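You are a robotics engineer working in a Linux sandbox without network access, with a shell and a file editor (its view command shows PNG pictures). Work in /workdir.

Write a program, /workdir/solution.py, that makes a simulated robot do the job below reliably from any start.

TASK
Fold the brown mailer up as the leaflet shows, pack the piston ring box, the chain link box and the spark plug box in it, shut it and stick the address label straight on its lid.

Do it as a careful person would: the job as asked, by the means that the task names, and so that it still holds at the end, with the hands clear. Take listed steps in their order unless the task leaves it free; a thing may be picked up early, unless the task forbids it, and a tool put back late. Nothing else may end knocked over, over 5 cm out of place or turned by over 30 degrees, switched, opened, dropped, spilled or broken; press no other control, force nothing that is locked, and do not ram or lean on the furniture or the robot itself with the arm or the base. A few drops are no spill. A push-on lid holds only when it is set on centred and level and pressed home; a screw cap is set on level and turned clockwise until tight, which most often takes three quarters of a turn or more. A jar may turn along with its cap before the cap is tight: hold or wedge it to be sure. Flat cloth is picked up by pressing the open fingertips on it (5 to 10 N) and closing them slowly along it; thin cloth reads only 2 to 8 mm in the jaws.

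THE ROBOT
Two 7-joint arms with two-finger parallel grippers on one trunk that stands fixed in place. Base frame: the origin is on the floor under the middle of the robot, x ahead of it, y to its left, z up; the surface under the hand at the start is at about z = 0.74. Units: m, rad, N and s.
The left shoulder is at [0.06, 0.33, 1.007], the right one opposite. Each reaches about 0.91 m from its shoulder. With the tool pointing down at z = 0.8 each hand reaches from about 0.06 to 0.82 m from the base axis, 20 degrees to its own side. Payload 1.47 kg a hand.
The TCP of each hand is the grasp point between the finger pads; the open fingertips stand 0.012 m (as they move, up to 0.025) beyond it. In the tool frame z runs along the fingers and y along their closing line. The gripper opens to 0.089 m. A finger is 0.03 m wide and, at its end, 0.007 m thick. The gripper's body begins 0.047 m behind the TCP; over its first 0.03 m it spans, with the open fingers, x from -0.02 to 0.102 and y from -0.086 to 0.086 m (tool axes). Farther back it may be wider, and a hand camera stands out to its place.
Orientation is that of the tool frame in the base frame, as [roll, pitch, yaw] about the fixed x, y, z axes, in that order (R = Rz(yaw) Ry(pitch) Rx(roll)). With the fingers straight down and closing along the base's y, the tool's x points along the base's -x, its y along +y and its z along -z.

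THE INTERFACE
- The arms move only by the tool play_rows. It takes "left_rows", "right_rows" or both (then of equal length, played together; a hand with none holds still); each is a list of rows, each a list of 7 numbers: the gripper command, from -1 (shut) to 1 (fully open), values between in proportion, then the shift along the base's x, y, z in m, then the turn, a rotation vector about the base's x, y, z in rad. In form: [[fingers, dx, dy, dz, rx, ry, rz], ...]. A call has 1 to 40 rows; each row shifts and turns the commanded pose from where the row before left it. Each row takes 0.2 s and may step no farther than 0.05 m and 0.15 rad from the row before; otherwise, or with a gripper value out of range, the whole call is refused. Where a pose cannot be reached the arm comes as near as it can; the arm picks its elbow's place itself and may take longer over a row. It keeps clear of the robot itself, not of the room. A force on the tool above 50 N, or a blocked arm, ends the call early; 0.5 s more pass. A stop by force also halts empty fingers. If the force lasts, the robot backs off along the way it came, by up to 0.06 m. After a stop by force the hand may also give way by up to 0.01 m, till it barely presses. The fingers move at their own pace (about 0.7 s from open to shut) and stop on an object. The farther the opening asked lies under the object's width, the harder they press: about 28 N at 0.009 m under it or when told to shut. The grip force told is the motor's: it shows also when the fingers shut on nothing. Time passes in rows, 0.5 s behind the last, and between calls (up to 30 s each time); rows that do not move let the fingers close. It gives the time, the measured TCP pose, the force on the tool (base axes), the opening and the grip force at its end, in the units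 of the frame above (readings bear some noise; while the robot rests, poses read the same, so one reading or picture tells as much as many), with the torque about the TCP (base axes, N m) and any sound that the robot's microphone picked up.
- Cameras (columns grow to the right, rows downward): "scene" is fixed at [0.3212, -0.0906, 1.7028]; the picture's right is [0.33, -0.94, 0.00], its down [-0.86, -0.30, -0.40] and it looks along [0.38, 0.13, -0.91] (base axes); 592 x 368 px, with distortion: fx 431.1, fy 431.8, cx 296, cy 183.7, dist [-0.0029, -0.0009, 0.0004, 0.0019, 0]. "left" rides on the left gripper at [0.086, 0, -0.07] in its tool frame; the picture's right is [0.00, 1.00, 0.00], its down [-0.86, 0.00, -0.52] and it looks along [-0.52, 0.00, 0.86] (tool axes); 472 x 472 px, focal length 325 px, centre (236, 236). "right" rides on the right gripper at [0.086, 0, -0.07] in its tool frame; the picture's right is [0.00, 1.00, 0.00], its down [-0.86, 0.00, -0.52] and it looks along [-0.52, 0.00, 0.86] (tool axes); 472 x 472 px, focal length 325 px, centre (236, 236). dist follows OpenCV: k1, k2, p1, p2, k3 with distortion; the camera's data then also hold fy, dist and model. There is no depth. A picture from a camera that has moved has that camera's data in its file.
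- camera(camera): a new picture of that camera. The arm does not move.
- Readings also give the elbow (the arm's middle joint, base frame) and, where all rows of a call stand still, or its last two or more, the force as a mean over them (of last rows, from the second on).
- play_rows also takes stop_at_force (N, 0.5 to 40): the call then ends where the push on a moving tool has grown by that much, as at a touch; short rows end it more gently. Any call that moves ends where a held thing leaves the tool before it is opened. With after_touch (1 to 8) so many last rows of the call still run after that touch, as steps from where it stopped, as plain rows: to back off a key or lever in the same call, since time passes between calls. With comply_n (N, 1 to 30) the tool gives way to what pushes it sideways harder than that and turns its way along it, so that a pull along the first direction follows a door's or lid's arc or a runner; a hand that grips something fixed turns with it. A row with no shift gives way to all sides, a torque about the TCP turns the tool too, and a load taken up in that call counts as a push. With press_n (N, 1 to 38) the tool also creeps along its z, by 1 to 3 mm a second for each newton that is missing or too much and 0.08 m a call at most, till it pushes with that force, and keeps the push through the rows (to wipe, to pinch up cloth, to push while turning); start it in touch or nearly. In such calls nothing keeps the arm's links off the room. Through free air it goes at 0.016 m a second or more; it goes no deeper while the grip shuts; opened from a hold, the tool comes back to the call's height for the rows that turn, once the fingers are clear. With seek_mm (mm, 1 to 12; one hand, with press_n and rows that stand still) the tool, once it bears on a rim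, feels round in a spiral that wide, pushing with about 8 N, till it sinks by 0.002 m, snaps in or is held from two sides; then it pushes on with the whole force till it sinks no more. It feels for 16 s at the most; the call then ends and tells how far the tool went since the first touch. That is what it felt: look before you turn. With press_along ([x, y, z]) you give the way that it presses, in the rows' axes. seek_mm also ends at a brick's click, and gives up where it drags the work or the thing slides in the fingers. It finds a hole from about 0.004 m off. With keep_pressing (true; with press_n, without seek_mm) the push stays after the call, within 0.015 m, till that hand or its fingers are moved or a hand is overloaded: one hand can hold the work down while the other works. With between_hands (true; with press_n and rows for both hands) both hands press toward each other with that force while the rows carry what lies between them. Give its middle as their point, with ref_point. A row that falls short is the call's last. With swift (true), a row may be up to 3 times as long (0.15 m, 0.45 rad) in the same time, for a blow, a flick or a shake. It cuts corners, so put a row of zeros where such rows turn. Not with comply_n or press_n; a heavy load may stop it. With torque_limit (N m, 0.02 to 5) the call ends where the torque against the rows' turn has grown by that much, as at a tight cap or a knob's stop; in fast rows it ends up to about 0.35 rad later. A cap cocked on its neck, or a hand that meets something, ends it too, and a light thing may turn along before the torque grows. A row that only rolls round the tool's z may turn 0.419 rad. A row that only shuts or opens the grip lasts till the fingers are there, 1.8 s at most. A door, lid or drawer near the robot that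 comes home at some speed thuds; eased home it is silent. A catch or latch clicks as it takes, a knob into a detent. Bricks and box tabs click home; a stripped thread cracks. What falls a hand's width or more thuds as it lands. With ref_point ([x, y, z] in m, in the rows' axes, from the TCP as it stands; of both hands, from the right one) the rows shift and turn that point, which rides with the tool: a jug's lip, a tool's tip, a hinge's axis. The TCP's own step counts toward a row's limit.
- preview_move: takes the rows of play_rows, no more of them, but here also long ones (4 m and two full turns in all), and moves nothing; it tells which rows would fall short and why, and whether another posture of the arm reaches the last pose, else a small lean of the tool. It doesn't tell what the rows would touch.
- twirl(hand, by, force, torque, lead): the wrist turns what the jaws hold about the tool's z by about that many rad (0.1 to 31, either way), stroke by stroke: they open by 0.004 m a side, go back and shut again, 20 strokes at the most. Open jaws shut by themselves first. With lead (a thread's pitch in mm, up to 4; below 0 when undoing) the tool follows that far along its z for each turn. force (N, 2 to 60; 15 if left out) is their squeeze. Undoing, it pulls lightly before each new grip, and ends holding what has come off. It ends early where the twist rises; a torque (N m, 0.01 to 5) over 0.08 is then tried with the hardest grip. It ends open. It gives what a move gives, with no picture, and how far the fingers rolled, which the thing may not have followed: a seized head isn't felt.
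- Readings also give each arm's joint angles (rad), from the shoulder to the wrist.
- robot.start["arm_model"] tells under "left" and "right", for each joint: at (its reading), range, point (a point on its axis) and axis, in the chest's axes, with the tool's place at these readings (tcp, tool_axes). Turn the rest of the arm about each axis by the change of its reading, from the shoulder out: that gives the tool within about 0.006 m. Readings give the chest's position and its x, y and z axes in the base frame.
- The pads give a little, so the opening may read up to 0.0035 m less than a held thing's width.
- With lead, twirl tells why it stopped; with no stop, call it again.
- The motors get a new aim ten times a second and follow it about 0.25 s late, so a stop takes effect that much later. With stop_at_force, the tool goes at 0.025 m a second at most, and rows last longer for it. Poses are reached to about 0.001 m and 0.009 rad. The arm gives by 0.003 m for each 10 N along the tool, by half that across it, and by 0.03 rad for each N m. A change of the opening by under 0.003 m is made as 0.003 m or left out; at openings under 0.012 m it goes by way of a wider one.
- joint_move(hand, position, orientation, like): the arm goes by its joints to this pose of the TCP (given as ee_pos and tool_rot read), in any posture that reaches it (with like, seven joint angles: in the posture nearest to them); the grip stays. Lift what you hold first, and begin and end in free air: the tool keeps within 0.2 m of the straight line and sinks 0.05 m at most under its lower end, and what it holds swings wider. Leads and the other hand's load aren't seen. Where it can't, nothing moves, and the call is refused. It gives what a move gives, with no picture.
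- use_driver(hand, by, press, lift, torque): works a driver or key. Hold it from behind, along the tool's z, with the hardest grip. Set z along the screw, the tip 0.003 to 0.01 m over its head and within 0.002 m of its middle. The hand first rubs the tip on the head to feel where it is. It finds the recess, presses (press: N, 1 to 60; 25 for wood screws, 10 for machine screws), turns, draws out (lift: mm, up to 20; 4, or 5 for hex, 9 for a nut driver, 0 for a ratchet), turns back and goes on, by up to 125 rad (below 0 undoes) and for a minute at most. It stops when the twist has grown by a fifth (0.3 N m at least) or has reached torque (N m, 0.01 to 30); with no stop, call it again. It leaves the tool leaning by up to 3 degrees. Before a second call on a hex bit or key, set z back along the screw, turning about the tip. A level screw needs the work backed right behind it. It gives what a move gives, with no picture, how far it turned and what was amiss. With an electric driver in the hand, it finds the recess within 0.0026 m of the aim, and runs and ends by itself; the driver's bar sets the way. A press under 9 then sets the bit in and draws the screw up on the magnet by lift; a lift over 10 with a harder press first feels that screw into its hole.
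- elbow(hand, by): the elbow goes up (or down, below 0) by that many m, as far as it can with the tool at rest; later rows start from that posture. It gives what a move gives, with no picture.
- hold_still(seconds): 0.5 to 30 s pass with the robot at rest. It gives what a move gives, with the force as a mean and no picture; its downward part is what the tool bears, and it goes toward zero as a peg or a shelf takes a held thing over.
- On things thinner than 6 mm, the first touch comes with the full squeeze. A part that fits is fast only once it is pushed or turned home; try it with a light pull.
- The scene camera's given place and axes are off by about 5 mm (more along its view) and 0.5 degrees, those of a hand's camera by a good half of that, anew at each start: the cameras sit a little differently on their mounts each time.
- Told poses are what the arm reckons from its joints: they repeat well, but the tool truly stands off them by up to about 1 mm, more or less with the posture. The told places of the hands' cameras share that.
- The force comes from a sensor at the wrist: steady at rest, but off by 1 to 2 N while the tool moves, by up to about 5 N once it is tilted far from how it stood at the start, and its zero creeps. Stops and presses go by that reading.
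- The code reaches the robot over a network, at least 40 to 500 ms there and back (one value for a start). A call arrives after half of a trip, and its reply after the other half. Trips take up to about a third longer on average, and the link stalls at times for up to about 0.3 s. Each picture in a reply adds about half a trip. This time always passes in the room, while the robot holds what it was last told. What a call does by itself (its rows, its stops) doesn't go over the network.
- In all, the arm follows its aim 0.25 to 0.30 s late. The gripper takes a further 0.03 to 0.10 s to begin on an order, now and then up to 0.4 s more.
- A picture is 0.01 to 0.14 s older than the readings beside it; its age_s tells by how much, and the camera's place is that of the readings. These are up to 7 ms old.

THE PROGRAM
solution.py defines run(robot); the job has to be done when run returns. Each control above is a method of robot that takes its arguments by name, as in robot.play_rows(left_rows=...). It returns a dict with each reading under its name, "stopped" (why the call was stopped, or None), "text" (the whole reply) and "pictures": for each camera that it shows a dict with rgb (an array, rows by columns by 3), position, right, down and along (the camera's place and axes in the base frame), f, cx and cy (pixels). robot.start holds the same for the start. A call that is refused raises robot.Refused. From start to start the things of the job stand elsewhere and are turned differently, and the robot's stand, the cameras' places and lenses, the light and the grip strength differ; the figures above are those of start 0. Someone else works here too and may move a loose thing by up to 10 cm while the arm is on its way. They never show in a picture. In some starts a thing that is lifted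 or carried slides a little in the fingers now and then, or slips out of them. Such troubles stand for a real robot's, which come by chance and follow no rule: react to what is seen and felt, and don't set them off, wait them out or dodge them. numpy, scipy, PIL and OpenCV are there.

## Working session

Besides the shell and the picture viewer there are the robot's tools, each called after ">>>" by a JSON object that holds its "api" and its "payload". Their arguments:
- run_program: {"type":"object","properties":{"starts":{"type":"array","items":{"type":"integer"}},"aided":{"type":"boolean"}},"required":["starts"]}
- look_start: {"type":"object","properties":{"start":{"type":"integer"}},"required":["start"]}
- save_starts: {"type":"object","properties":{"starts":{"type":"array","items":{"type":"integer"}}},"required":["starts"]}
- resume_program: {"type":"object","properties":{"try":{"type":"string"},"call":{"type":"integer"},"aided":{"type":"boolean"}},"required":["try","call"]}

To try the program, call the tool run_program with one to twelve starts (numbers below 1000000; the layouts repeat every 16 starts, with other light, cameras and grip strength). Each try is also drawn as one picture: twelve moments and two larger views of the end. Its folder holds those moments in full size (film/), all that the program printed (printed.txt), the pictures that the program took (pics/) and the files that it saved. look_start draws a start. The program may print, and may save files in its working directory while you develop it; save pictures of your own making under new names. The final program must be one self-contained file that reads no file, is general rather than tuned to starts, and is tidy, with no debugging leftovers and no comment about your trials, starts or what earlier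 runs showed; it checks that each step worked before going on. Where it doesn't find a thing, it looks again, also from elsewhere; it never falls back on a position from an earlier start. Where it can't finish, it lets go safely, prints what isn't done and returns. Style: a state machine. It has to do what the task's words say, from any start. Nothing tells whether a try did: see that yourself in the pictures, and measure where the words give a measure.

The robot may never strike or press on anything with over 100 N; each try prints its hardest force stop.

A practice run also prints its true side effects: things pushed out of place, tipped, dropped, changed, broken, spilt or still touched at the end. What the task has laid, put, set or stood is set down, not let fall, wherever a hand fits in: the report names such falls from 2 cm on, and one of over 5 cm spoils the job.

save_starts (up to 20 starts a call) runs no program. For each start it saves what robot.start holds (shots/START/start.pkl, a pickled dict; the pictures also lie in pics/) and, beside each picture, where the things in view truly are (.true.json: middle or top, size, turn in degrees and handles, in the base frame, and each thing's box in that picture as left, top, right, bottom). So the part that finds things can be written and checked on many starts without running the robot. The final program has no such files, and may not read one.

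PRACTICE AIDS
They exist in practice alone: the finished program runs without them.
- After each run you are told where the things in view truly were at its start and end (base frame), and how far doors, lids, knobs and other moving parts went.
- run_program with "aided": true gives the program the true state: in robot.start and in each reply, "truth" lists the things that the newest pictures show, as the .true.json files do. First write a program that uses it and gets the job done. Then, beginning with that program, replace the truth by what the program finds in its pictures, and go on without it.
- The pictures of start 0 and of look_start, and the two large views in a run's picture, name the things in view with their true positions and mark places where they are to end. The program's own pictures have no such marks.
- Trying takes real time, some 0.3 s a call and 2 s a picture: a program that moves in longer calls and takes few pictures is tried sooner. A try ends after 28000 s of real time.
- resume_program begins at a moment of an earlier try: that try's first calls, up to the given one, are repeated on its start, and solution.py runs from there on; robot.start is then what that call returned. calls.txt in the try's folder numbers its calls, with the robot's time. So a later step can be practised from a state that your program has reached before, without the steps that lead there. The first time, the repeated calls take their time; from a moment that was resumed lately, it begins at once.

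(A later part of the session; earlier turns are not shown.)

```bash
cd /workdir && cat src/c_vision.py
```

```text
# Vision

# Log ratios of red and of blue to green, against those of the table.
HUES = {'table': (0, 0), 'grey': (0.22, 0.12), 'card': (0.39, -0.14), 'red': (0.85, -0.02), 'blue': (-0.12, 0.55),
        'yellow': (0.42, -0.58)}
KINDS = [*HUES, 'white', 'dark']


class Camera:
    """What is learnt about one camera: the table's colour in its pictures and the error of its mount."""

    def __init__(self):
        self.tint, self.mount = None, np.zeros(6)

    def kinds(self, rgb):
        """The index into KINDS of each pixel."""
        log = np.log(cv2.GaussianBlur(rgb, (0, 0), 0.7) + 4)
        hue, light = log[..., [0, 2]] - log[..., [1]], log.mean(-1)
        if self.tint is None:
            green = np.where((abs(hue[..., 0] - hue[..., 1]) < 0.3) & (light > 3.6), hue.sum(-1), 9)
            self.tint = np.median(np.dstack([hue, light])[green <= np.percentile(green, 5)], 0)
        for _ in range(3):
            table = norm(hue - self.tint[:2]) < 0.07
            if table.mean() > 0.03:
                self.tint = np.r_[np.median(hue[table], 0), np.median(light[table])]
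        kinds = np.argmin([norm(hue - self.tint[:2] - known) for known in HUES.values()], 0)
        grey, light = kinds == KINDS.index('grey'), light - self.tint[2]
        shaded = hue[..., 1] - self.tint[1] > 0.4 * light - 0.3
        kinds[(kinds == KINDS.index('yellow')) & shaded] = KINDS.index('card')
        kinds[(grey & (light > 0.4)) | (rgb.min(-1) > 215)] = KINDS.index('white')
        kinds[(grey & (light < -0.1)) | (light < -1.2)] = KINDS.index('dark')
        return kinds


class View:
    """One picture with its camera."""

    def __init__(self, picture, camera, table):
        self.camera = camera
        self.given_position = from_base(picture['position']) - table * UP
        self.given_axes = BASE_TO_WORLD @ np.array([picture['right'], picture['down'], picture['along']]).T
        self.focal = np.array([picture['f'], picture.get('fy', picture['f'])])
        self.centre = np.array([picture['cx'], picture['cy']]) - 0.5
        self.distortion = np.zeros(5) if picture.get('dist') is None else picture['dist']
        self.rgb = np.asarray(picture['rgb'], np.float32)
        self.kinds = camera.kinds(self.rgb)
        self.card = self.evidence('card')

    @property
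    def position(self):
        return self.given_position + self.given_axes @ self.camera.mount[:3]

    def project(self, points):
        seen = (points - self.position) @ self.given_axes @ turned(*self.camera.mount[3:])
        x, y = np.moveaxis(np.clip(seen[..., :2] / np.maximum(seen[..., 2:], 1), -4, 4), -1, 0)
        k1, k2, p1, p2, k3 = self.distortion
        square = np.minimum(x * x + y * y, 3)
        radial = 1 + square * (k1 + square * (k2 + square * k3))
        return np.stack([x * radial + 2 * p1 * x * y + p2 * (square + 2 * x * x),
                         y * radial + 2 * p2 * x * y + p1 * (square + 2 * y * y)], -1) * self.focal + self.centre

    def mask(self, *kinds):
        return np.isin(self.kinds, [KINDS.index(kind) for kind in kinds]).astype(np.float32)

    def evidence(self, kind):
        """1 where a pixel is of this kind, -1 where it is not, little where the robot may hide it."""
        if kind == 'white':
            return 2 * self.mask(kind) - 1
        return 2 * self.mask(kind) - 1 + self.mask('dark') + 0.7 * self.mask('grey', 'white')

    def unbleach(self, kind):
        """Glare bleaches a box's top: a blob on the table that is in good part of this kind becomes so all over."""
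        blobs, count = ndimage.label(self.mask('table', 'dark') == 0)
        shares = ndimage.mean(self.mask(kind), blobs, np.arange(1, count + 1))
        self.kinds[np.r_[False, shares > 0.15][blobs]] = KINDS.index(kind)

    def share(self, points, *kinds):
        """The share of these points that show one of the kinds."""
        return float(sample(self.mask(*kinds), self.project(points)[None]).mean())


def sample(image, pixels):
    return cv2.remap(image, pixels.astype(np.float32), None, cv2.INTER_LINEAR)


def silhouette(outlines, size):
    """The mask that convex solids cover, from their corners in pixels."""
    mask = np.zeros(size, np.uint8)
    for corners in outlines:
        cv2.fillConvexPoly(mask, cv2.convexHull(np.round(corners * 8).astype(np.int32)), 1, shift=3)
    return mask


def grid(xs, ys, z=0.0):
    return np.stack(np.broadcast_arrays(np.array(xs)[None], np.array(ys)[:, None], z), -1).astype(float)


def search(view, kind, shape, near, reach, turns, cell, level=0.0):
    """The place within reach of near where the shape best matches pixels of its kind, and how well (up to 1)."""
    half, slack = int(norm(np.vstack(shape)[:, :2]).max() / cell) + 12, int(reach / cell)
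    span = np.arange(-half - slack, half + slack + 1) * cell
    evidence = sample(view.evidence(kind), view.project(grid(near[0] + span, near[1] + span, level)))
    if kind != 'card':
        evidence = cv2.morphologyEx(evidence, cv2.MORPH_CLOSE, np.ones((int(6 / cell) * 2 + 1,) * 2))
    eye, best = view.position, (None, -1.0)
    for turn in turns:
        shadows = [eye[:2] + (solid - eye)[:, :2] * (eye[2] - level) / np.maximum(eye[2] - solid[:, 2:], 20)
                   for solid in placed(shape, (*near[:2], turn))]
        inside = silhouette([(shadow - near[:2]) / cell + half for shadow in shadows], (2 * half + 1,) * 2)
        around = cv2.dilate(inside, np.ones((3, 3)), iterations=4) - inside
        pattern = inside / max(inside.sum(), 1) - around / max(around.sum(), 1)
        _, score, _, at = cv2.minMaxLoc(cv2.matchTemplate(evidence, pattern.astype(np.float32) / 2, cv2.TM_CCORR))
        if score > best[1]:
            best = np.r_[near[:2] + (np.array(at) - slack) * cell, turn], score
    return best


def outline_points(view, solids):
    """Points on the solids' joint outline, as weights on their corners, with their pixels and outward normals."""
    pixels = view.project(np.vstack(solids))
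    starts = np.cumsum([0] + [len(solid) for solid in solids])
    weights, normals = [], []
    for start, end in zip(starts, starts[1:]):
        hull = start + cv2.convexHull(pixels[start:end].astype(np.float32), returnPoints=False).ravel()
        for first, second in zip(hull, np.roll(hull, -1)):
            along = pixels[second] - pixels[first]
            count = min(int(norm(along) / 4), 60)
            if count:
                part = (np.arange(count) + 0.5) / count
                weights.append(np.zeros((count, len(pixels))))
                weights[-1][:, first], weights[-1][:, second] = 1 - part, part
                normals.append(np.tile(np.array([along[1], -along[0]]) / norm(along), (count, 1)))
    weights, normals = np.vstack(weights), np.vstack(normals)
    at = view.project(weights @ np.vstack(solids))
    covered = silhouette(np.split(pixels, starts[1:-1]), view.kinds.shape).astype(np.float32)
    keep = sample(covered, at[:, None] + normals[:, None] * np.array([[2.0], [4.0]])).max(1) < 0.5
    keep &= ((at > 4) & (at < np.array(view.kinds.shape[::-1]) - 5)).all(1)
    return weights[keep], at[keep], normals[keep]


def edges(view, solids, kind, beyond, reach):
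    """Where the picture passes from kind to one of beyond, near the outline: weights, normals and positions."""
    weights, at, normals = outline_points(view, solids)
    if not len(at):
        return weights, normals, np.zeros(0)
    offsets = np.arange(-reach - 3.5, reach + 4, 0.5)
    line = at[:, None] + offsets[:, None] * normals[:, None]
    inside, outside = (ndimage.uniform_filter1d(sample(view.mask(*kinds), line), 3) for kinds in ([kind], beyond))
    passing = np.minimum(inside[:, 2:-12], outside[:, 12:-2])
    best = np.argmax((passing > 0.8) * 100.0 - abs(offsets[7:-7]), 1)
    rows = np.arange(len(at))
    found, offset = passing[rows, best] > 0.8, offsets[7:-7][best]
    for _ in range(2):
        colours = sample(view.rgb, at[:, None] + (offset[:, None] + np.arange(-2.5, 3, 0.5))[..., None] * normals[:, None])
        colours -= colours.mean(-1, keepdims=True) * (kind != 'white')
        contrast = colours[:, :1] - colours[:, -1:]
        mix = ((colours - colours[:, -1:]) * contrast).sum(-1) / ((contrast ** 2).sum(-1) + 1)
        offset = offset + (np.clip(mix, 0, 1).sum(1) - 5.5) / 2
    return weights[found], normals[found], ((at * normals).sum(1) + offset)[found]


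def fit(views, build, guess, spread, kind, beyond, reaches=(10, 5, 3)):
    """Moves the values that build makes solids of till their outline lies on the pictures' edges.

    Returns the values, how unsure each of them is, and the share of the edges that the outline meets.
    """
    values = guess = np.array(guess, float)
    for reach in reaches:
        found = [(view, *edges(view, build(values), kind, beyond, reach)) for view in views]

        def misses(trial):
            corners = np.vstack(build(trial))
            return np.concatenate([(view.project(weights @ corners) * normals).sum(1) - positions
                                   for view, weights, normals, positions in found] + [(trial - guess) / spread])

        result = least_squares(lambda change: misses(values + change), np.zeros(len(values)), loss='cauchy',
                               f_scale=reach / 4, diff_step=1e-4, max_nfev=15)
        values = values + result.x
    met = abs(misses(values)[:-len(values)]) < 1.5
    unsure = np.sqrt(np.diag(np.linalg.inv(result.jac.T @ result.jac + 1e-6 * np.eye(len(values)))))
    return values, unsure, met.sum() / (len(met) + 3)


def agreement(views, solids):
    """How many pixels of card the solids cover in the pictures, less the others that they cover."""
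    corners, cuts = np.vstack(solids), np.cumsum([len(solid) for solid in solids])[:-1]
    return sum(float(view.card[silhouette(np.split(view.project(corners), cuts), view.card.shape) > 0].sum())
               for view in views)


def fit_mailer(views, place, folds, free, reaches=(10, 5, 3)):
    """The mailer's place and the angles of its free creases, and whether the pictures pin the place down."""
    def build(values):
        return placed(mailer_shape({**folds, **dict(zip(free, values[3:]))}), values[:3])

    values, unsure, met = fit(views, build, np.r_[place, [folds[name] for name in free]],
                              np.r_[20, 20, 10, [1.5] * len(free)], 'card', ['table'], reaches)
    folds = {**folds, **{name: np.clip(angle, *swing_of(name)) for name, angle in zip(free, values[3:])}}
    return values[:3], folds, met > 0.55 and unsure[:3].max() < 0.8


def scan_folds(views, place, folds, loose):
    """Tries the loose creases through their swing; an angle leaves the expected one only where the pictures say so."""
    expected, folds = folds, dict(folds)
    for step in (6, 2):
        for name in (name for name in PANELS if name in loose):
            low, high = swing_of(name)
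            angles = np.arange(low, high, step) if step == 6 else np.clip(folds[name] + np.arange(-14, 15, step), low, high)
            folds[name] = max([folds[name], *angles], key=lambda angle: agreement(
                views, placed(mailer_shape({**folds, name: angle}), place)) - 4 * abs(angle - expected[name]))
    return folds


def calibrate(views, place):
    """Finds the errors of the cameras' mounts from views of the flat mailer, and with them its place."""
    cameras, flat = list({id(view.camera): view.camera for view in views}.values()), mailer_shape({})

    def build(values):
        for camera, mount in zip(cameras, values[3:].reshape(-1, 6)):
            camera.mount = mount
        return placed(flat, values[:3])

    spread = np.r_[30, 30, 10, np.tile([1, 1, 1, 0.1, 0.1, 0.1], len(cameras))]
    values, _, met = fit(views, build, np.r_[place, np.zeros(6 * len(cameras))], spread, 'card', ['table'],
                         (12, 8, 4, 3))
    return values[:3], met


class Ground:
    """A map of the table top: where its front edge runs, and how far each spot is from things that stand on it."""

    CELL = 5.0
    XS, YS = np.arange(-700, 701, CELL), np.arange(130, 1101, CELL)

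    def __init__(self, views, movable, label):
        spots = grid(self.XS, self.YS)
        bare = np.max([sample(view.mask('table'), view.project(spots)) for view in views], 0) > 0.5
        free = bare | (cv2.dilate(self.cover(movable), np.ones((7, 7))) > 0)
        bare = ndimage.binary_opening(bare, iterations=2)[:, abs(self.XS) < 350]
        self.edge = float(np.percentile(self.YS[bare.argmax(0)[bare.any(0)]], 25))
        free[(self.YS > 165) & (self.YS < self.edge + 15)] = True
        free = ndimage.binary_closing(free, iterations=2)
        free &= self.cover(placed([prism(rectangle(-60, 60, -35, 107), 0, 1)], label)) == 0
        self.distance = self.signed_distance(free)

    def signed_distance(self, free):
        return (ndimage.distance_transform_edt(free) - ndimage.distance_transform_edt(~free)) * self.CELL

    def cells(self, points):
        return (np.asarray(points)[..., :2] - [self.XS[0], self.YS[0]]) / self.CELL

    def cover(self, solids):
        return silhouette([self.cells(solid) for solid in solids], (len(self.YS), len(self.XS)))

    def room(self, points, distance=None):
        """How far these points are from what stands on the table, or from what another map shows."""
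        distance = self.distance if distance is None else distance
        column, row = np.moveaxis(np.round(self.cells(points)).astype(int), -1, 0)
        return distance[np.clip(row, 0, len(self.YS) - 1), np.clip(column, 0, len(self.XS) - 1)]

    def distances(self, solids):
        """A map of the distance from these solids; it is below 0 inside them."""
        free = self.cover(solids) == 0
        return np.full(free.shape, 1000.0) if free.all() else self.signed_distance(free)
```

```bash
cd /workdir && cat src/d_motion.py src/e_plan.py
```

```text
# Motion

TIP = 24.5
WIDE_OPEN = 88.9
FREE_AIR = 92
FINGERS_DOWN = np.diag([1.0, -1, -1])
SHOULDER = {side: np.array([side * 330.0, 60]) for side in SIDES}


def tool_axes(pose):
    return turned(-pose[4], pose[3], 0) @ turned(0, 0, pose[5]) @ FINGERS_DOWN


def pose_of(tip, axes, near):
    """The pose with these tool axes; of its bearings the one next to near."""
    wrist = -axes[:, 2]
    flat = max(norm(wrist[:2]), 1e-9)
    lean = np.degrees(np.arctan2(flat, wrist[2])) * wrist[:2] / flat
    camera = turned(-lean[1], lean[0], 0).T @ axes[:, 0]
    return np.r_[tip, lean, near + wrap(np.degrees(np.arctan2(camera[1], camera[0])) - near)]


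def mirrored(side, *poses):
    """Poses written for the right hand, as the hand of this side takes them."""
    return [np.array(pose, float) * [side, 1, 1, side, 1, side] + [0, 0, 0, 0, 0, 90 - 90 * side] for pose in poses]


def moved_pose(pose, place, frame=(0, 0, 0)):
    """A pose that is given for a thing at this place, as it reads in a frame."""
    turn = place[2] - frame[2]
    return np.r_[to_local(frame, to_world(place, pose[:3])), to_world((0, 0, turn), pose[3:5]), pose[5] + turn]


def at_height(pose, z):
    return np.r_[pose[:2], z, pose[3:]]


def lifted(pose, z):
    return at_height(pose, max(pose[2], z))


def drawn_back(gap):
    """How far the fingertips stand behind the shut ones at this opening."""
    return np.sqrt(55 ** 2 - 8.2 ** 2) - np.sqrt(55 ** 2 - (max(gap, 1.6) / 2 - 9) ** 2)


def corner_drop(pose):
    """How far the lowest corner of the shut fingertips lies under their middle."""
    return abs(tool_axes(pose)[2, :2]) @ [15, 4.8]


def grip_command(gap):
    return float(np.clip(2 * gap / WIDE_OPEN - 1, -1, 1))


class Arms:
    """Both arms, commanded by poses in a work frame that lies at some place on the table."""

    def __init__(self, robot):
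        self.robot, self.reply = robot, robot.start
        self.frame, self.table = np.zeros(3), dict.fromkeys(SIDES, 0.0)
        self.pose, self.commanded, self.gap, self.pressing, self.heard = {}, {}, {}, set(), ''
        for hand in SIDES:
            self.sync(hand)
            self.gap[hand] = min(self.opening(hand), WIDE_OPEN)

    def reading(self, hand, name):
        return np.array(self.reply[f'{NAME[hand]}_{name}'])

    def opening(self, hand):
        return float(self.reading(hand, 'finger_gap')) * 1000

    def force(self, hand):
        return turned(0, 0, -self.frame[2]) @ BASE_TO_WORLD @ self.reading(hand, 'ft_force')

    def tool(self, hand):
        """The measured grasp point and tool axes in the base frame."""
        return self.reading(hand, 'ee_pos'), Rotation.from_euler('xyz', self.reading(hand, 'tool_rot')).as_matrix()

    def measured(self, hand):
        point, axes = self.tool(hand)
        tip = from_base(point + axes[:, 2] * TIP / 1000) - self.table[hand] * UP
        near = self.heading(hand, tip) - hand * np.degrees(self.reading(hand, 'joint angles')[6]) - self.frame[2]
        if hand in self.pose:
            near = self.pose[hand][5]
        return pose_of(to_local(self.frame, tip), turned(0, 0, -self.frame[2]) @ BASE_TO_WORLD @ axes, near)

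    @staticmethod
    def heading(hand, point):
        away = point[:2] - SHOULDER[hand]
        return 90 - np.degrees(np.arctan2(away[0], away[1]))

    def sync(self, hand):
        self.pose[hand], self.commanded[hand] = self.measured(hand), self.tool(hand)

    def work_at(self, place):
        """Moves the work frame; the hands stay where they are."""
        self.pose = {hand: moved_pose(pose, self.frame, place) for hand, pose in self.pose.items()}
        self.frame = np.array(place, float)

    def in_base(self, hand, pose):
        axes = BASE_TO_WORLD.T @ turned(0, 0, self.frame[2]) @ tool_axes(pose)
        tip = BASE_TO_WORLD.T @ (to_world(self.frame, pose[:3]) + (TABLE_HEIGHT + self.table[hand]) * UP)
        return (tip - axes[:, 2] * TIP) / 1000, axes

    def call(self, control, **arguments):
        try:
            self.reply = getattr(self.robot, control)(**arguments)
        except self.robot.Refused as refusal:
            raise Trouble(f'{control} was refused: {refusal}')
        self.heard += ' '.join(re.findall(r'heard.*', self.reply['text']))
        return self.reply.get('stopped') or ''

    def rows(self, hand, steps):
        """Rows through these (pose, gap) steps, and the command that they end on."""
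        (point, axes), rows = self.commanded[hand], []
        for pose, gap in steps:
            goal, goal_axes = self.in_base(hand, pose)
            shift = np.round(goal - point, 4)
            turn = np.round(Rotation.from_matrix(goal_axes @ axes.T).as_rotvec(), 3)
            point, axes = point + shift, Rotation.from_rotvec(turn).as_matrix() @ axes
            rows.append([grip_command(gap), *shift.tolist(), *turn.tolist()])
        return rows, (point, axes)

    def steps(self, paths, step, swing, gaps):
        """Cuts the paths, which have equally many poses, into equally many steps of one row each."""
        steps, last = {hand: [] for hand in paths}, {hand: np.r_[self.pose[hand], self.gap[hand]] for hand in paths}
        for index, poses in enumerate(zip(*paths.values())):
            ways = {hand: np.r_[pose, gaps[index] if gaps else self.gap[hand]] - last[hand]
                    for hand, pose in zip(paths, poses)}
            count = int(np.ceil(max(max(norm(way[:3]) / step, (norm(way[3:5]) + abs(way[5])) / swing, 0.1)
                                    for way in ways.values())))
            for hand, way in ways.items():
                states = last[hand] + np.outer(np.arange(1, count + 1) / count, way)
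                steps[hand] += [(state[:6], state[6]) for state in states]
                last[hand] = states[-1]
        return steps

    def play(self, paths, step=30, swing=7.5, still=0, gap=None, gaps=None, **options):
        """Moves one or both hands through poses, by at most step and swing a row.

        gap is an opening to take at once, gaps the openings to reach at the poses. Poses in free air are taken
        as nearly as the arm reaches. Tells whether a touch that was asked for ended the move.
        """
        paths = {hand: [self.pulled_in(hand, pose) if pose[2] > FREE_AIR else pose for pose in poses]
                 for hand, poses in paths.items()}
        if gap is not None:
            self.gap.update(dict.fromkeys(paths, gap))
        steps = {hand: way + way[-1:] * still for hand, way in self.steps(paths, step, swing, gaps).items()}
        restarts = 0
        while any(steps.values()):
            rows = {hand: self.rows(hand, way[:40]) for hand, way in steps.items()}
            stopped = self.call('play_rows', **{f'{NAME[hand]}_rows': rows[hand][0] for hand in rows}, **options)
            done = 40
            jolt = 'passed its limit' in stopped and any(f'{NAME[hand]} hand' in stopped for hand in self.pressing)
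            if ('held thing' in stopped or jolt) and restarts < 4:
                restarts, done = restarts + 1, int(re.search(r'row (\d+)', stopped).group(1)) - 1
                self.take_up_again(next((hand for hand in SIDES if hand not in steps), None))
            elif stopped or 'out of reach' in self.reply['text']:
                for hand in steps if 'as was asked' in stopped else SIDES:
                    self.sync(hand)
                require('as was asked' in stopped, f'a move was cut short ({stopped or "out of reach"})')
                return True
            else:
                for hand, way in steps.items():
                    self.commanded[hand], (self.pose[hand], self.gap[hand]) = rows[hand][1], way[:40][-1]
                    self.pose[hand] = self.pose[hand].copy()
            steps = {hand: way[done:] for hand, way in steps.items()}
        return False

    def take_up_again(self, idle):
        """A stop drops the commands of both hands: an idle hand that was pressing gets its own back."""
        wanted = self.pose.get(idle)
        for _ in range(4):
            for hand in SIDES:
                self.sync(hand)
            if not idle or norm(wanted[:3] - self.pose[idle][:3]) < 2:
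                return
            way = [(pose, self.gap[idle]) for pose in ((self.pose[idle] + wanted) / 2, wanted, wanted)]
            rows, command = self.rows(idle, way)
            if not self.call('play_rows', **{f'{NAME[idle]}_rows': rows}):
                self.pose[idle], self.commanded[idle] = wanted, command
                return
        raise Trouble('the holding hand has lost its hold')

    def go(self, hand, *poses, **options):
        return self.play({hand: poses}, **options)

    def by(self, hand, *shift, **options):
        return self.go(hand, self.pose[hand] + np.r_[shift, np.zeros(6 - len(shift))], **options)

    def grip(self, hand, gap):
        """Opens or shuts the jaws and tells the opening that they come to."""
        self.by(hand, gap=gap, still=4)
        return self.opening(hand)

    def wait(self, seconds):
        self.call('hold_still', seconds=seconds)

    def track(self, hand, *poses, step=8, most=25):
        """Goes through poses against a load, and makes up for what the arm gives."""
        lag = self.pose[hand][:3] - self.measured(hand)[:3]
        for pose in poses:
            self.go(hand, np.r_[pose[:3] + lag, pose[3:]], step=step)
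            lag += pose[:3] - self.measured(hand)[:3]
            lag *= min(1, most / max(norm(lag), 1e-6))

    def plain_posture(self, hand, pose):
        heading = self.heading(hand, to_world(self.frame, pose[:3]))
        return np.radians([hand * (heading - 90), 17, 0, 103, 0, 57, hand * (heading - pose[5] - self.frame[2])])

    def swing_to(self, hand, pose):
        """Goes by the joints to a pose in free air, and arrives in the arm's plain posture."""
        pose = self.pulled_in(hand, pose)
        point, axes = self.in_base(hand, pose)
        self.call('joint_move', hand=NAME[hand], position=point.tolist(), like=self.plain_posture(hand, pose).tolist(),
                  orientation=Rotation.from_matrix(axes).as_euler('xyz').tolist())
        self.pose[hand] = pose
        self.sync(hand)

    def straighten(self, hand):
        """Brings the arm back to its plain posture if its joints have wound up, and to its pose; for free air."""
        pose = self.pose[hand]
        if abs(self.reading(hand, 'joint angles') - self.plain_posture(hand, pose))[[0, 2, 4, 6]].max() > 0.5:
            with suppress(Trouble):
                self.swing_to(hand, pose)
        if norm(self.measured(hand)[:3] - pose[:3]) > 4:
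            self.sync(hand)
            self.go(hand, pose, still=1)

    def give(self, hand, point):
        """The arm's compliance (mm/N) with its fingertips at this point."""
        out = np.r_[np.array(point[:2]) - to_local(self.frame, SHOULDER[hand]), 0]
        out /= norm(out)
        axes = np.array([out, np.cross(UP, out), UP])
        return axes.T @ np.array([[0.55, 0, 0.33], [0, 0.65, 0], [0.33, 0, 0.5]]) @ axes

    def spare_reach(self, hand, pose):
        """By how much the arm could reach farther out than this pose; 293 mm lie between fingertips and wrist."""
        wrist = to_world(self.frame, np.array(pose[:3]) - 293 * tool_axes(pose)[:, 2])
        return 68 + np.sqrt(max(645 ** 2 - (wrist[2] - 267) ** 2, 0)) - norm(wrist[:2] - SHOULDER[hand])

    def pulled_in(self, hand, pose):
        """The pose, moved toward the shoulder as far as it is out of reach."""
        pose = np.array(pose, float)
        out = pose[:2] - to_local(self.frame, SHOULDER[hand])
        pose[:2] += out / norm(out) * min(self.spare_reach(hand, pose) - 5, 0)
        return pose

    def leaned_in(self, hand, pose, about=0):
        """The pose, leaning toward the robot if it is out of reach; the point this far up the fingers stays."""
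        pose = np.array(pose, float)
        while self.spare_reach(hand, pose) < 4 and pose[4] > -45:
            pose += [0, about * sin(1), 0, 0, -1, 0]
        return pose

    def note_table(self, hand, height):
        """The fingertips rest on something this high above the table: corrects the table's height."""
        error = self.measured(hand)[2] - height
        self.table[hand] += error
        self.pose[hand][2] -= error

    def press(self, spots, force, sideways=(0, 0)):
        """Sets shut fingertips on the flat card, at (x, y, lean, lean, bearing) for each hand, and presses."""
        wanted = np.r_[sideways, force]
        on = {hand: np.r_[spot[:2], CARD + corner_drop(np.r_[0, spot]), spot[2:]] for hand, spot in spots.items()}
        self.play({hand: [pose + np.r_[20 * UP, 0, 0, 0]] for hand, pose in on.items()}, gap=0)
        self.play({hand: [pose + np.r_[5 * UP, 0, 0, 0]] for hand, pose in on.items()}, step=10, still=1)
        idle = {hand: self.force(hand) for hand in on}
        self.play({hand: [pose - np.r_[0.7 * self.give(hand, pose) @ wanted, 0, 0, 0]] for hand, pose in on.items()},
                  step=3, still=1)
        for _ in range(8):
            excess = {hand: self.force(hand) - idle[hand] - wanted for hand in on}
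            if max(abs(error).max() for error in excess.values()) < 2.5:
                break
            self.play({hand: [self.pose[hand] + np.r_[np.clip(error * [0.7, 0.7, 0.4], -6, 6), 0, 0, 0]]
                       for hand, error in excess.items()}, step=5, still=1)
        require(all(abs(self.measured(hand)[2] - on[hand][2]) < 4 for hand in on), 'a fingertip is not on the card')
        self.pressing = set(on)

    def ease_off(self, hands, height):
        """Takes the load off pressing fingertips where they stand, then lifts them."""
        self.pressing = set()
        self.play({hand: [np.r_[self.measured(hand)[:3] + UP, self.pose[hand][3:]]] for hand in hands}, step=4)
        self.play({hand: [self.pose[hand] + np.r_[height * UP, 0, 0, 0]] for hand in hands}, step=20)

    def pry(self, hand, edge, push, bearing, radius, force, angles, inward=None, tilt=0):
        """Lifts a panel from the first of the angles on: the side of the finger bears on its edge and swings up.

        edge is where the flat panel ends, push the way in which the finger bears on it, inward the way to the
        crease and radius the distance to that. The finger rolls by tilt, which takes a corner of it under the edge.
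        Tells the last of the angles at which the panel was still felt.
        """
        edge, push, inward = (np.r_[vector, 0.0] for vector in (edge, push, push if inward is None else inward))
        give, correction, rest = self.give(hand, edge), np.zeros(3), angles[0]
        depth = min(radius * sin(rest), 30)

        def load(angle):
            return -force * (push + (push @ inward) * (inward * (cos(angle) - 1) - UP * sin(angle)))

        def pose(angle, off=0, up=0):
            tip = edge + radius * ((1 - cos(angle)) * inward + sin(angle) * UP) - (15 + off) * push
            tip += 0 if off else correction - give @ load(angle)
            tip[2] = min(tip[2] - 0.5, radius * (1.3 * sin(angle) - 0.3 * sin(rest)) - 0.3) - depth
            roll = tilt * np.interp(angle, (0, 12), (0, 1)) * abs(inward[[1, 0]])
            pose = self.leaned_in(hand, [*tip, *roll, bearing], depth)
            pose[2] = max(pose[2], corner_drop(pose) - 0.8) + up
            return pose

        def bearing_force(angle):
            felt, swing = self.force(hand) - idle, inward * sin(angle) + UP * cos(angle)
            error = felt - load(angle)
            change = 0.8 * give @ (error - (error @ swing) * swing)
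            correction[:] += change * min(1, 4 / max(norm(change), 1e-6))
            return felt @ load(angle) / force

        self.go(hand, pose(rest, 9, 15 + depth), gap=0)
        self.go(hand, pose(rest, 9, 4.5), step=8, still=1)
        idle = self.force(hand)
        if depth < 30:
            self.go(hand, pose(rest, 9, -2), step=2, still=1)
            if (self.force(hand) - idle)[2] > 1.5:
                self.note_table(hand, corner_drop(self.pose[hand]))
        self.go(hand, pose(rest, 9, 0.2), pose(rest, 2, -0.3), pose(rest), step=3, still=1)
        for attempt in range(6):
            if bearing_force(rest) > 0.8 * force:
                break
            require(attempt < 5, 'the fingertip does not meet the edge')
            correction[2] = 0
            self.go(hand, pose(rest), step=3, still=1)
        self.go(hand, pose(rest, up=-1.5))
        for start, end in zip(angles, angles[1:]):
            self.go(hand, *[pose(angle) for angle in np.linspace(start, end, int((end - start) / 2.5) + 2)[1:]], step=10)
            if bearing_force(end) < 0.2 * force:
                return start
        return angles[-1]

# Planning

def at_places(places, points):
    """The points of a thing at each of many places."""
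    places = np.asarray(places, float)[..., None, :]
    x, y = np.asarray(points, float)[:, :2].T
    c, s = cos(places[..., 2]), sin(places[..., 2])
    return np.stack([places[..., 0] + c * x - s * y, places[..., 1] + s * x + c * y], -1)


def shortfall(room, wanted):
    return np.maximum(wanted - room, 0).max(-1)


def mailer_rim():
    """Points along the outline of the flat mailer."""
    half = np.array([(0, -116), (112, -114), (137, -99), (137, -56), (223, -48), (223, 48), (137, 56), (133, 195),
                     (75, 220), (75, 265), (55, 278), (0, 278)], float)
    half = np.vstack([np.linspace(a, b, int(norm(b - a) / 30) + 1, endpoint=False) for a, b in zip(half, half[1:])])
    return np.vstack([half, half * [-1, 1]])


RIM = mailer_rim()
HAND_ROOM = np.array([(side * x, y) for side in SIDES for x, y in (
    (265, -50), (265, 0), (280, 45), (280, 90), (280, 135), (225, 145), (170, 145))] + [(-110, 260), (-125, 300)])


def working_place(ground):
    """Where the flat mailer lies best for folding: square to the robot, in reach, with room for the hands."""
    places = grid(np.arange(-120, 121, 5), ground.edge + np.arange(50, 240, 5)).reshape(-1, 3)
    far_edge = at_places(places, [(-100, 232)])[:, 0]
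    cost = (abs(places[:, 0]) * 0.3 + abs(places[:, 1] - 450) * 0.5
            + 5 * shortfall(ground.room(at_places(places, RIM)), 20)
            + 2 * shortfall(ground.room(at_places(places, HAND_ROOM)), 20)
            + 5 * np.maximum(norm(far_edge - SHOULDER[LEFT]) - 708, 0)
            + 40 * (abs(places[:, 1] - 118 - ground.edge) < 16))
    return places[np.argmin(cost)]


def slide_route(ground, start, goal):
    """A way from start to goal, straight or by one stop, on which the flat mailer keeps off other things."""
    stops = np.vstack([grid(np.arange(-200, 201, 20), ground.edge + np.arange(50, 260, 20), turn).reshape(-1, 3)
                       for turn in np.linspace(start[2], goal[2], 4)] + [goal])
    part = np.linspace(0.1, 1, 10)[:, None, None]
    places = np.concatenate([start + part * (stops - start), stops + part * (goal - stops)])
    length = norm((stops - start) * [1, 1, 2]) + norm((goal - stops) * [1, 1, 2])
    cost = shortfall(ground.room(at_places(places, RIM)), 14).sum(0) + 0.1 * length
    cost[-1] -= 12
    stop = stops[np.argmin(cost)]
    return [goal] if np.array_equal(stop, goal) else [stop, goal]


def drag_spots(ground, folds, start, end):
    """Two spots on panels that lie flat, where the fingertips can press all the way from start to end."""
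    spots = [(side * x, 0) for side in SIDES for x in (35, 122, 190)]
    spots += [(x, y) for x in (-50, 0, 50) for y in (-85, 85, 170, 245) if y > 0 or 'front' not in folds]
    ways = at_places(np.linspace(start, end, 4), spots).transpose(1, 0, 2)

    def cost(pair):
        left, right = ways[list(pair)]
        return (np.maximum(230 - (right - left)[:, 0], 0).max() + 0.2 * abs(norm(right - left)[0] - 260)
                + 3 * shortfall(ground.room(np.vstack([left, right])), 70)
                + 10 * shortfall(np.r_[left[:, 1], right[:, 1]] - ground.edge, 25)
                + 10 * shortfall(-norm(np.vstack([left - SHOULDER[LEFT], right - SHOULDER[RIGHT]])), -690))

    best = min(((i, j) for i in range(len(spots)) for j in range(len(spots)) if i != j), key=cost)
    return {side: np.array(spots[index], float) for side, index in zip(SIDES, best)}
```

```bash
cd /workdir && cat src/f_job.py
```

```text
# The job

HOME = [175, 10, 250, 0, 0, 0]
ASIDE = [600, 290, 340, 0, 0, 0]
PACKING = {'piston ring box': ((-24, 20), 56), 'chain link box': ((36, 22), 32), 'spark plug box': ((0, -25), 78)}
FRONT_GRIP = [30, -54, 46, 40, 0, 0]
LABEL_GRIP = (33, -16.5)
LABEL_ON_LID = (20, 0)
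LID_TOP = 64.5
CARRY = 95
SHUT = 78


def lid_axes(angle):
    """Axes of the lid at this angle: across it, from its crease to the flap, and inward."""
    return np.array([[1, 0, 0], [0, -sin(angle), cos(angle)], [0, -cos(angle), -sin(angle)]]).T


def on_lid(angle, across, along, inward):
    return np.array([0, 54, 64.7]) + lid_axes(angle) @ [across, along, inward]


def on_flap(lid, flap, along):
    """A point on the tuck flap's outer face."""
    return on_lid(lid, 15, 104.4, 0) + lid_axes(lid + flap) @ [0, along, -CARD / 2]


def flap_grip(lid, flap, drawn=19):
    """The pose of the right hand that holds the tuck flap from its end."""
    axes = lid_axes(lid + flap)
    return pose_of(on_lid(lid, 28, 104.4, 0) + drawn * axes[:, 1], axes[:, [0, 2, 1]] * [1, 1, -1], 0)


def one_finger_at(point, finger, gap, lean):
    """The pose with open jaws along y whose near (-1) or far (1) fingertip is at this point."""
    tip = (point - finger * gap / 2 * np.array([0, cos(lean), -sin(lean)])
           - drawn_back(gap) * np.array([0, sin(lean), cos(lean)]))
    return np.r_[tip, 0, lean, 0]


def held_label(pose, slip):
    """The label in the right hand's jaws; slip is its shift and turn about the fingertips, and how it sags."""
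    corners = to_world(slip[:3], block((*LABEL_SIZE, 0))[0] - [*LABEL_GRIP, 0])
    return [pose[:3] + corners @ (tool_axes(pose)[:, [0, 2, 1]] * [1, 1, -1] @ turned(*slip[3:], 0)).T]


def wing_push(angle, lean, off=0):
    """The pose in which a corner of the right fingertip holds the right wing of the upright lid at this angle."""
    behind = lid_axes(0) @ [sin(angle), 0, -cos(angle)]
    axes = tool_axes([0, 0, 0, 35, lean, 0])
    corner = np.clip(behind @ axes[:, :2] / 0.2, -1, 1) * [15, 4.8]
    return np.r_[on_lid(0, 79.5 + 38 * cos(angle), 56, 38 * sin(angle)) + behind * (CARD / 2 + off)
                 + axes[:, :2] @ corner, 35, lean, 0]


class Job:
    """The state machine: each state is a method that does one step, checks it and names the next state."""

    def __init__(self, robot):
        self.robot, self.arms = robot, Arms(robot)
        self.cameras = {name: Camera() for name in ('scene', 'left', 'right')}
        self.place = self.goal = self.label = self.ground = None
        self.folds, self.loose, self.fixed, self.boxes, self.clicks_before = {}, set(), set(), {}, {}
        self.done, self.side, self.holder, self.carried = set(), RIGHT, None, None

    # Looking

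    def view(self, hand=None):
        name = NAME.get(hand, 'scene')
        table = self.arms.table.get(hand, np.mean(list(self.arms.table.values())))
        return View(self.robot.camera(camera=name)['pictures'][name], self.cameras[name], table)

    def step_aside(self):
        arms, frame = self.arms, self.arms.frame
        arms.work_at((0, 0, 0))
        arms.play({hand: [lifted(arms.pose[hand], 280),
                          *mirrored(hand, ASIDE)] for hand in SIDES}, step=45)
        arms.work_at(frame)

    def find(self, what, kind, shape, turns, cell, level=0.0):
        """Looks over the whole table for a thing: from above, and failing that with each hand from several spots."""
        self.step_aside()
        place, score = search(self.view(), kind, shape, np.array([0, 560.0]), 500, turns, cell, level)
        for hand in SIDES:
            for spot in ((330, 450), (250, 680), (0, 560)):
                if score < 0.65:
                    self.arms.work_at((0, 0, 0))
                    self.arms.go(hand, *mirrored(hand, [*spot, 300, 0, 0, 0]), still=1)
                    place, score = search(self.view(hand), kind, shape, self.arms.pose[hand][:2], 300, turns, cell, level)
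                    self.step_aside()
        require(score >= 0.65, f'the {what} is nowhere to be seen')
        return place

    def find_box(self, name):
        colour, size = BOXES[name]
        self.boxes[name] = self.find(name, colour, block(size), np.arange(-90, 90, 10), 3, size[2] / 2)

    def find_label(self):
        self.label = self.find('address label', 'white', block((*LABEL_SIZE, 0), FEEDER_HEIGHT),
                               np.arange(-90, 90, 10), 3, FEEDER_HEIGHT)

    def see(self, hand, kind, shape, near, reach, beyond, level):
        """The exact place of a small thing under a hand's camera, or None."""
        view = self.view(hand)
        if kind != 'white':
            view.unbleach(kind)
        place, score = search(view, kind, shape, near, reach, near[2] + np.arange(-90, 90, 6), 2, level)
        if score < 0.6:
            return None
        place, unsure, met = fit([view], lambda values: placed(shape, values), place, [10, 10, 10], kind, beyond,
                                 (6, 4, 3))
        return place if met > 0.35 and unsure[:2].max() < 1.5 else None

    def home(self, *hands):
        """Lifts the hands to their spots high up beside the mailer, from where their cameras see it whole."""
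        arms = self.arms
        arms.work_at((*self.place[:2], np.clip(self.place[2], -20, 20)))
        goals = {hand: mirrored(hand, HOME)[0] for hand in hands or SIDES}
        arms.play({hand: [lifted(arms.pose[hand], 150),
                          np.r_[goal[:5], arms.pose[hand][5]], goal] for hand, goal in goals.items()}, step=45, still=1)
        for hand in goals:
            arms.straighten(hand)
        arms.work_at(self.place)

    def expect(self, folds):
        """Notes the angles that a step is about to leave; the next look seeks these creases over their whole range."""
        self.folds.update(folds)
        self.loose |= set(folds)

    def settle(self, folds):
        """Notes creases that are locked from now on."""
        self.folds.update(folds)
        self.fixed |= set(folds)
        self.loose -= set(folds)

    def look(self, *hands):
        """Finds the mailer's place and angles anew, and tells by how much it has moved."""
        hands, free = hands or SIDES, [name for name in self.folds if name not in self.fixed]
        for attempt in range(2):
            views = []
            for shift in (-80, 160, -80) if self.loose or attempt else (0,):
                if shift:
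                    self.arms.play({hand: [self.arms.pose[hand] + [0, shift, 0, 0, 0, 0]] for hand in hands}, step=45, still=1)
                if len(views) < 2 * len(hands):
                    views += [self.view(hand) for hand in hands]
            if attempt:
                views.append(self.view())
            folds = scan_folds(views, self.place, self.folds, self.loose)
            shape = mailer_shape(folds)
            found, _ = search(views[0], 'card', shape, self.place, 140, self.place[2] + np.arange(-33, 34, 3), 4)
            place = max((fit_mailer(views, guess, folds, [])[0] for guess in (self.place, found)),
                        key=lambda place: agreement(views, placed(shape, place)))
            moved = max(norm(place[:2] - self.place[:2]), 2 * abs(place[2] - self.place[2]))
            if moved > 5:
                folds = scan_folds(views, place, self.folds, free if len(views) > 1 else self.loose)
            place, folds, sure = fit_mailer(views, place, folds, free)
            if sure:
                self.place = (place + self.place) / 2 if len(views) == 1 and moved < 3 else place
                self.folds, self.loose = folds, set()
                self.arms.work_at(self.place)
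                return moved
        raise Trouble('the mailer is not seen as it should be')

    def review(self):
        """Takes both hands off the mailer and looks at it."""
        if self.holder:
            self.arms.ease_off([self.holder], 110)
            self.holder = None
        self.home()
        self.look()

    def astray(self):
        if 'folded' in self.done:
            return (abs(self.place - self.goal) > [60, 45, 15]).any() or self.place[1] < self.ground.edge + 60
        return (abs(self.place - self.goal) > [22, 20, 6]).any()

    def undisturbed(self):
        """Whether the hands' cameras, from where they are, show card and table where they should be."""
        solids, views = placed(mailer_shape(self.folds), self.place), [self.view(hand) for hand in SIDES]
        return all(np.where(silhouette([view.project(solid) for solid in solids], view.kinds.shape),
                            view.mask('table'), view.mask('card')).mean() < 0.06 for view in views)

    def hold_down(self, hand, spot, force, sideways=(0, 0)):
        """One hand pins the mailer's floor down; the other one looks where it lies, before and after."""
        over, = mirrored(hand, [*spot[:2], 130, *spot[2:]])
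        self.arms.go(hand, np.r_[self.arms.pose[hand][:5], over[5]], over, step=45, gap=0, still=1)
        require(self.look(-hand) < 6, 'the mailer was moved')
        self.holder = hand
        self.arms.press({hand: np.delete(over, 2)}, force, sideways)
        require(self.look(-hand) < 6, 'the mailer was moved')

    # Getting ready

    def survey(self):
        arms, flat = self.arms, mailer_shape({})
        self.place = self.find('mailer', 'card', flat, np.arange(-180, 180, 5), 6)
        arms.work_at((0, 0, 0))
        views, middle = [], to_world(self.place, (0, 50))
        for hand in SIDES:
            spots = mirrored(hand, *[[hand * self.place[0], self.place[1], z, 0, 0, 0] for z in (200, 30)])
            arms.go(hand, spots[0], arms.pulled_in(hand, spots[1]), step=45, gap=0)
            require(arms.by(hand, 0, 0, -50, step=2.5, stop_at_force=4), 'the table is not felt')
            arms.note_table(hand, CARD)
            arms.by(hand, 0, 0, 240, step=45)
            for bearing, lean, out in ((0, 0, 70), (90, 25, 10), (270, 0, 70)):
                pose, = mirrored(hand, [0, 0, 270, -lean * cos(bearing), -lean * sin(bearing), bearing])
                pose[:2] = middle + out * np.array([cos(pose[5]), sin(pose[5])])
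                arms.go(hand, pose, step=45, still=1)
                views.append(self.view(hand))
            self.step_aside()
        views.append(self.view())
        places = np.array([search(view, 'card', flat, self.place, 60, self.place[2] + np.arange(-8, 9, 2), 4)[0]
                           for view in views])
        require(norm(places[-1] - self.place) < 12, 'the mailer was moved while it was being measured')
        self.place, met = calibrate(views, np.median(places, 0))
        require(met > 0.7, 'the pictures of the mailer do not agree')
        for name in BOXES:
            self.find_box(name)
        self.find_label()
        things = [solid for name, place in self.boxes.items() for solid in placed(block(BOXES[name][1]), place)]
        self.ground = Ground(views, things + placed(flat, self.place), self.label)
        self.goal = working_place(self.ground)
        return 'clear_table'

    def swept(self):
        """A map of the distance from all that the flat mailer passes over, and that the fingertips work in."""
        if 'folded' in self.done:
            return self.ground.distances(placed([prism(rectangle(-190, 190, -300, 190), 0, 1)], self.place))
        stops = [self.place, *slide_route(self.ground, self.place, self.goal)]
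        places = np.vstack([np.linspace(start, end, 12) for start, end in zip(stops, stops[1:])])
        work = [prism(rectangle(-255, 255, -25, 25), 0, 1), prism(rectangle(-190, 190, -115, 190), 0, 1),
                prism(rectangle(-120, 0, 0, 250), 0, 1)]
        return self.ground.distances([solid for place in places for solid in placed(mailer_shape({}), place)]
                                     + placed(work, self.goal))

    def clear_table(self):
        swept = self.swept()
        in_the_way = [name for name, place in self.boxes.items()
                      if self.ground.room(placed(block(BOXES[name][1]), place)[0], swept).min() < 12]
        if not in_the_way:
            return 'square_up'
        self.pick(in_the_way[0], 0)
        self.park()
        return 'clear_table'

    def square_up(self):
        """Drags the mailer to its working place with a fingertip of each hand."""
        arms = self.arms
        for stroke in range(10):
            self.review()
            if (abs(self.place - self.goal) < [10, 8, 2.5]).all():
                return self.next_step()
            way = slide_route(self.ground, self.place, self.goal)[0] - self.place
            way /= np.ceil(max(abs(way[2]) / 45, norm(way[:2]) / 200))
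            spots = drag_spots(self.ground, self.folds, self.place, self.place + way)
            bearings = {hand: 90 - 90 * hand - way[2] / 2 for hand in SIDES}
            arms.work_at((0, 0, 0))
            tips = {hand: to_world(self.place, spot) for hand, spot in spots.items()}
            arms.play({hand: [[*tips[hand], 130, 0, 0, bearings[hand]]] for hand in SIDES}, gap=0)
            arms.press({hand: [*tips[hand], 0, 0, bearings[hand]] for hand in SIDES}, 14)
            require(self.undisturbed(), 'the mailer was moved')
            places = np.linspace(self.place, self.place + way, 7)[1:]
            arms.play({hand: [arms.pose[hand] + np.r_[to_world(place, spots[hand]) - tips[hand], 0, 0, 0,
                                                      place[2] - self.place[2]] for place in places]
                       for hand in SIDES}, step=5)
            arms.ease_off(SIDES, 30)
            self.place = self.place + 0.9 * way
        raise Trouble('the mailer does not come to lie square')

    # Carrying boxes

    def grips(self, name, place, detour):
        """Ways for the left hand to hold a box at this place, as (cost, pose, width), in the world frame.

        detour is the cost of a grip from which the box cannot go straight into the mailer.
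        """
        size, others, tall, ways = BOXES[name][1], self.others(name), self.tall(), []
        heading = self.arms.heading(LEFT, place)
        for quarter, lean in product(range(4), (0, 8, -8, 16, -16, 24, -24)):
            width, bearing = size[1 - quarter % 2], heading + wrap(place[2] + 90 * quarter - heading)
            pose = np.r_[place[:2], 40, lean * cos(bearing), lean * sin(bearing), bearing]
            if self.arms.spare_reach(LEFT, pose) < 0:
                continue
            pose[2] = size[2] - 8 + 8 * sin(abs(lean))
            pose[:3] += drawn_back(width) * tool_axes(pose)[:, 2]
            spread = min(width + 20, WIDE_OPEN) / 2
            fingers = to_world((*place[:2], bearing), list(product((-15, 0, 15), (-spread - 10, -spread, spread, spread + 10))))
            body = to_world((*place[:2], bearing), np.add([(0, -80), (0, 80), (-50, 0), (70, 0), (105, 0)], (90 * sin(lean), 0)))
            cost = (5 * shortfall(np.minimum(self.ground.room(fingers), self.ground.room(fingers, others)), 6)
                    + 0.5 * shortfall(self.ground.room(body), 20) + shortfall(self.ground.room(body, tall), 15)
                    + 3 * max(abs(bearing - heading) - 160, 0) + abs(lean) + 0.1 * width
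                    + detour * (lean != 0 or width != PACKING[name][1]))
            ways.append((cost, pose, width))
        return sorted(ways, key=lambda way: way[0])

    def tall(self):
        """A map of the distance from the mailer once it stands up."""
        standing = [prism(rectangle(-93, 93, -56, 56), 0, 1), prism(rectangle(-135, 135, 56, 150), 0, 1)]
        return self.ground.distances(placed(standing, self.place if self.folds else (0, 2000, 0)))

    def others(self, name):
        """A map of the distance from the other boxes."""
        return self.ground.distances([solid for other, place in self.boxes.items() if other != name
                                      for solid in placed(block(BOXES[other][1]), place)])

    def pick(self, name, detour):
        """Takes a box with the left hand, and notes how the hand stands to it."""
        arms, (colour, size) = self.arms, BOXES[name]
        for attempt in range(5):
            arms.work_at((0, 0, 0))
            ways = self.grips(name, self.boxes[name], detour)
            require(ways, f'the {name} is out of reach')
            _, pose, width = ways[0]
            over = np.r_[pose[:2], CARRY + 30 * attempt, pose[3:]]
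            high = 250 if norm(arms.pose[LEFT][:2] - over[:2]) > 60 else over[2]
            arms.go(LEFT, at_height(arms.pose[LEFT], high), at_height(over, high), over, step=45, still=1,
                    gap=min(width + 20, WIDE_OPEN))
            place = self.see(LEFT, colour, block(size), self.boxes[name], 130, ['table', 'card'], size[2] / 2)
            if place is None:
                self.find_box(name)
                continue
            place[2] = self.boxes[name][2] + wrap(place[2] - self.boxes[name][2], 90 if size[0] == size[1] else 180)
            moved, self.boxes[name] = norm(place[:2] - self.boxes[name][:2]), place
            _, pose, width = min(self.grips(name, place, detour) or [(0, pose, width)],
                                 key=lambda way: way[0] + abs(way[1][5] - over[5]))
            if moved > 25:
                continue
            arms.go(LEFT, at_height(pose, CARRY), at_height(pose, 40), gap=min(width + 20, WIDE_OPEN), still=1)
            blocked = arms.go(LEFT, pose, step=5, stop_at_force=8)
            if not blocked and abs(arms.grip(LEFT, width - 7) - width) < 4:
                arms.go(LEFT, at_height(pose, 40), step=12, still=1)
                if abs(arms.opening(LEFT) - width) < 4:
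                    self.carried = name, width, moved_pose(pose, np.zeros(3), place)
                    return
            arms.grip(LEFT, min(width + 20, WIDE_OPEN))
            arms.go(LEFT, over, step=20)
        raise Trouble(f'the {name} cannot be picked up')

    def still_carried(self):
        if self.carried and abs(self.arms.opening(LEFT) - self.carried[1]) > 4:
            self.carried = None
        return self.carried is not None

    def set_down(self, pose):
        """Lowers the carried box to the pose, by touch, and lets go."""
        arms = self.arms
        require(self.still_carried(), 'a box has slipped out of the jaws')
        arms.go(LEFT, pose + np.r_[4 * UP, 0, 0, 0], step=5, stop_at_force=5) or arms.by(LEFT, 0, 0, -6, step=1.5, stop_at_force=3)
        require(arms.pose[LEFT][2] < pose[2] + 24, 'the box has met something on its way down')
        arms.grip(LEFT, self.carried[1] + 5.5)
        self.carried = None
        arms.by(LEFT, 0, 0, 28, step=10)

    def park(self):
        """Sets the carried box down on a spot that is out of the way and from where it can be packed."""
        arms, ground, (name, _, grip) = self.arms, self.ground, self.carried
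        arms.work_at((0, 0, 0))
        places = np.vstack([grid(np.arange(-450, -100, 10), np.arange(ground.edge + 50, 780, 10), bearing - grip[5])
                            .reshape(-1, 3) for bearing in (-45, 0, 45, 90, 135, 180)])
        spots = at_places(places, block(BOXES[name][1])[0])
        cost = (5 * shortfall(ground.room(spots, self.swept()), 20) + 2 * shortfall(ground.room(spots), 35)
                + 3 * shortfall(ground.room(spots, self.others(name)), 38)
                + 0.05 * norm(places[:, :2] - self.boxes[name][:2])
                + 3 * np.maximum(norm(places[:, :2] - SHOULDER[LEFT]) - 690, 0)
                + 0.02 * abs(places[:, 2] + grip[5] - arms.pose[LEFT][5]))
        place = places[min(np.argsort(cost)[:60], key=lambda index: cost[index] + min(
            [way[0] for way in self.grips(name, places[index], 400)] + [500]))]
        pose, height = moved_pose(grip, place), max(arms.pose[LEFT][2], 45)
        arms.go(LEFT, *[arms.pulled_in(LEFT, at_height(stop, height)) for stop in (arms.pose[LEFT], pose)],
                step=25, still=1)
        self.boxes[name] = place
        self.set_down(pose)
        arms.go(LEFT, at_height(pose, CARRY))
```

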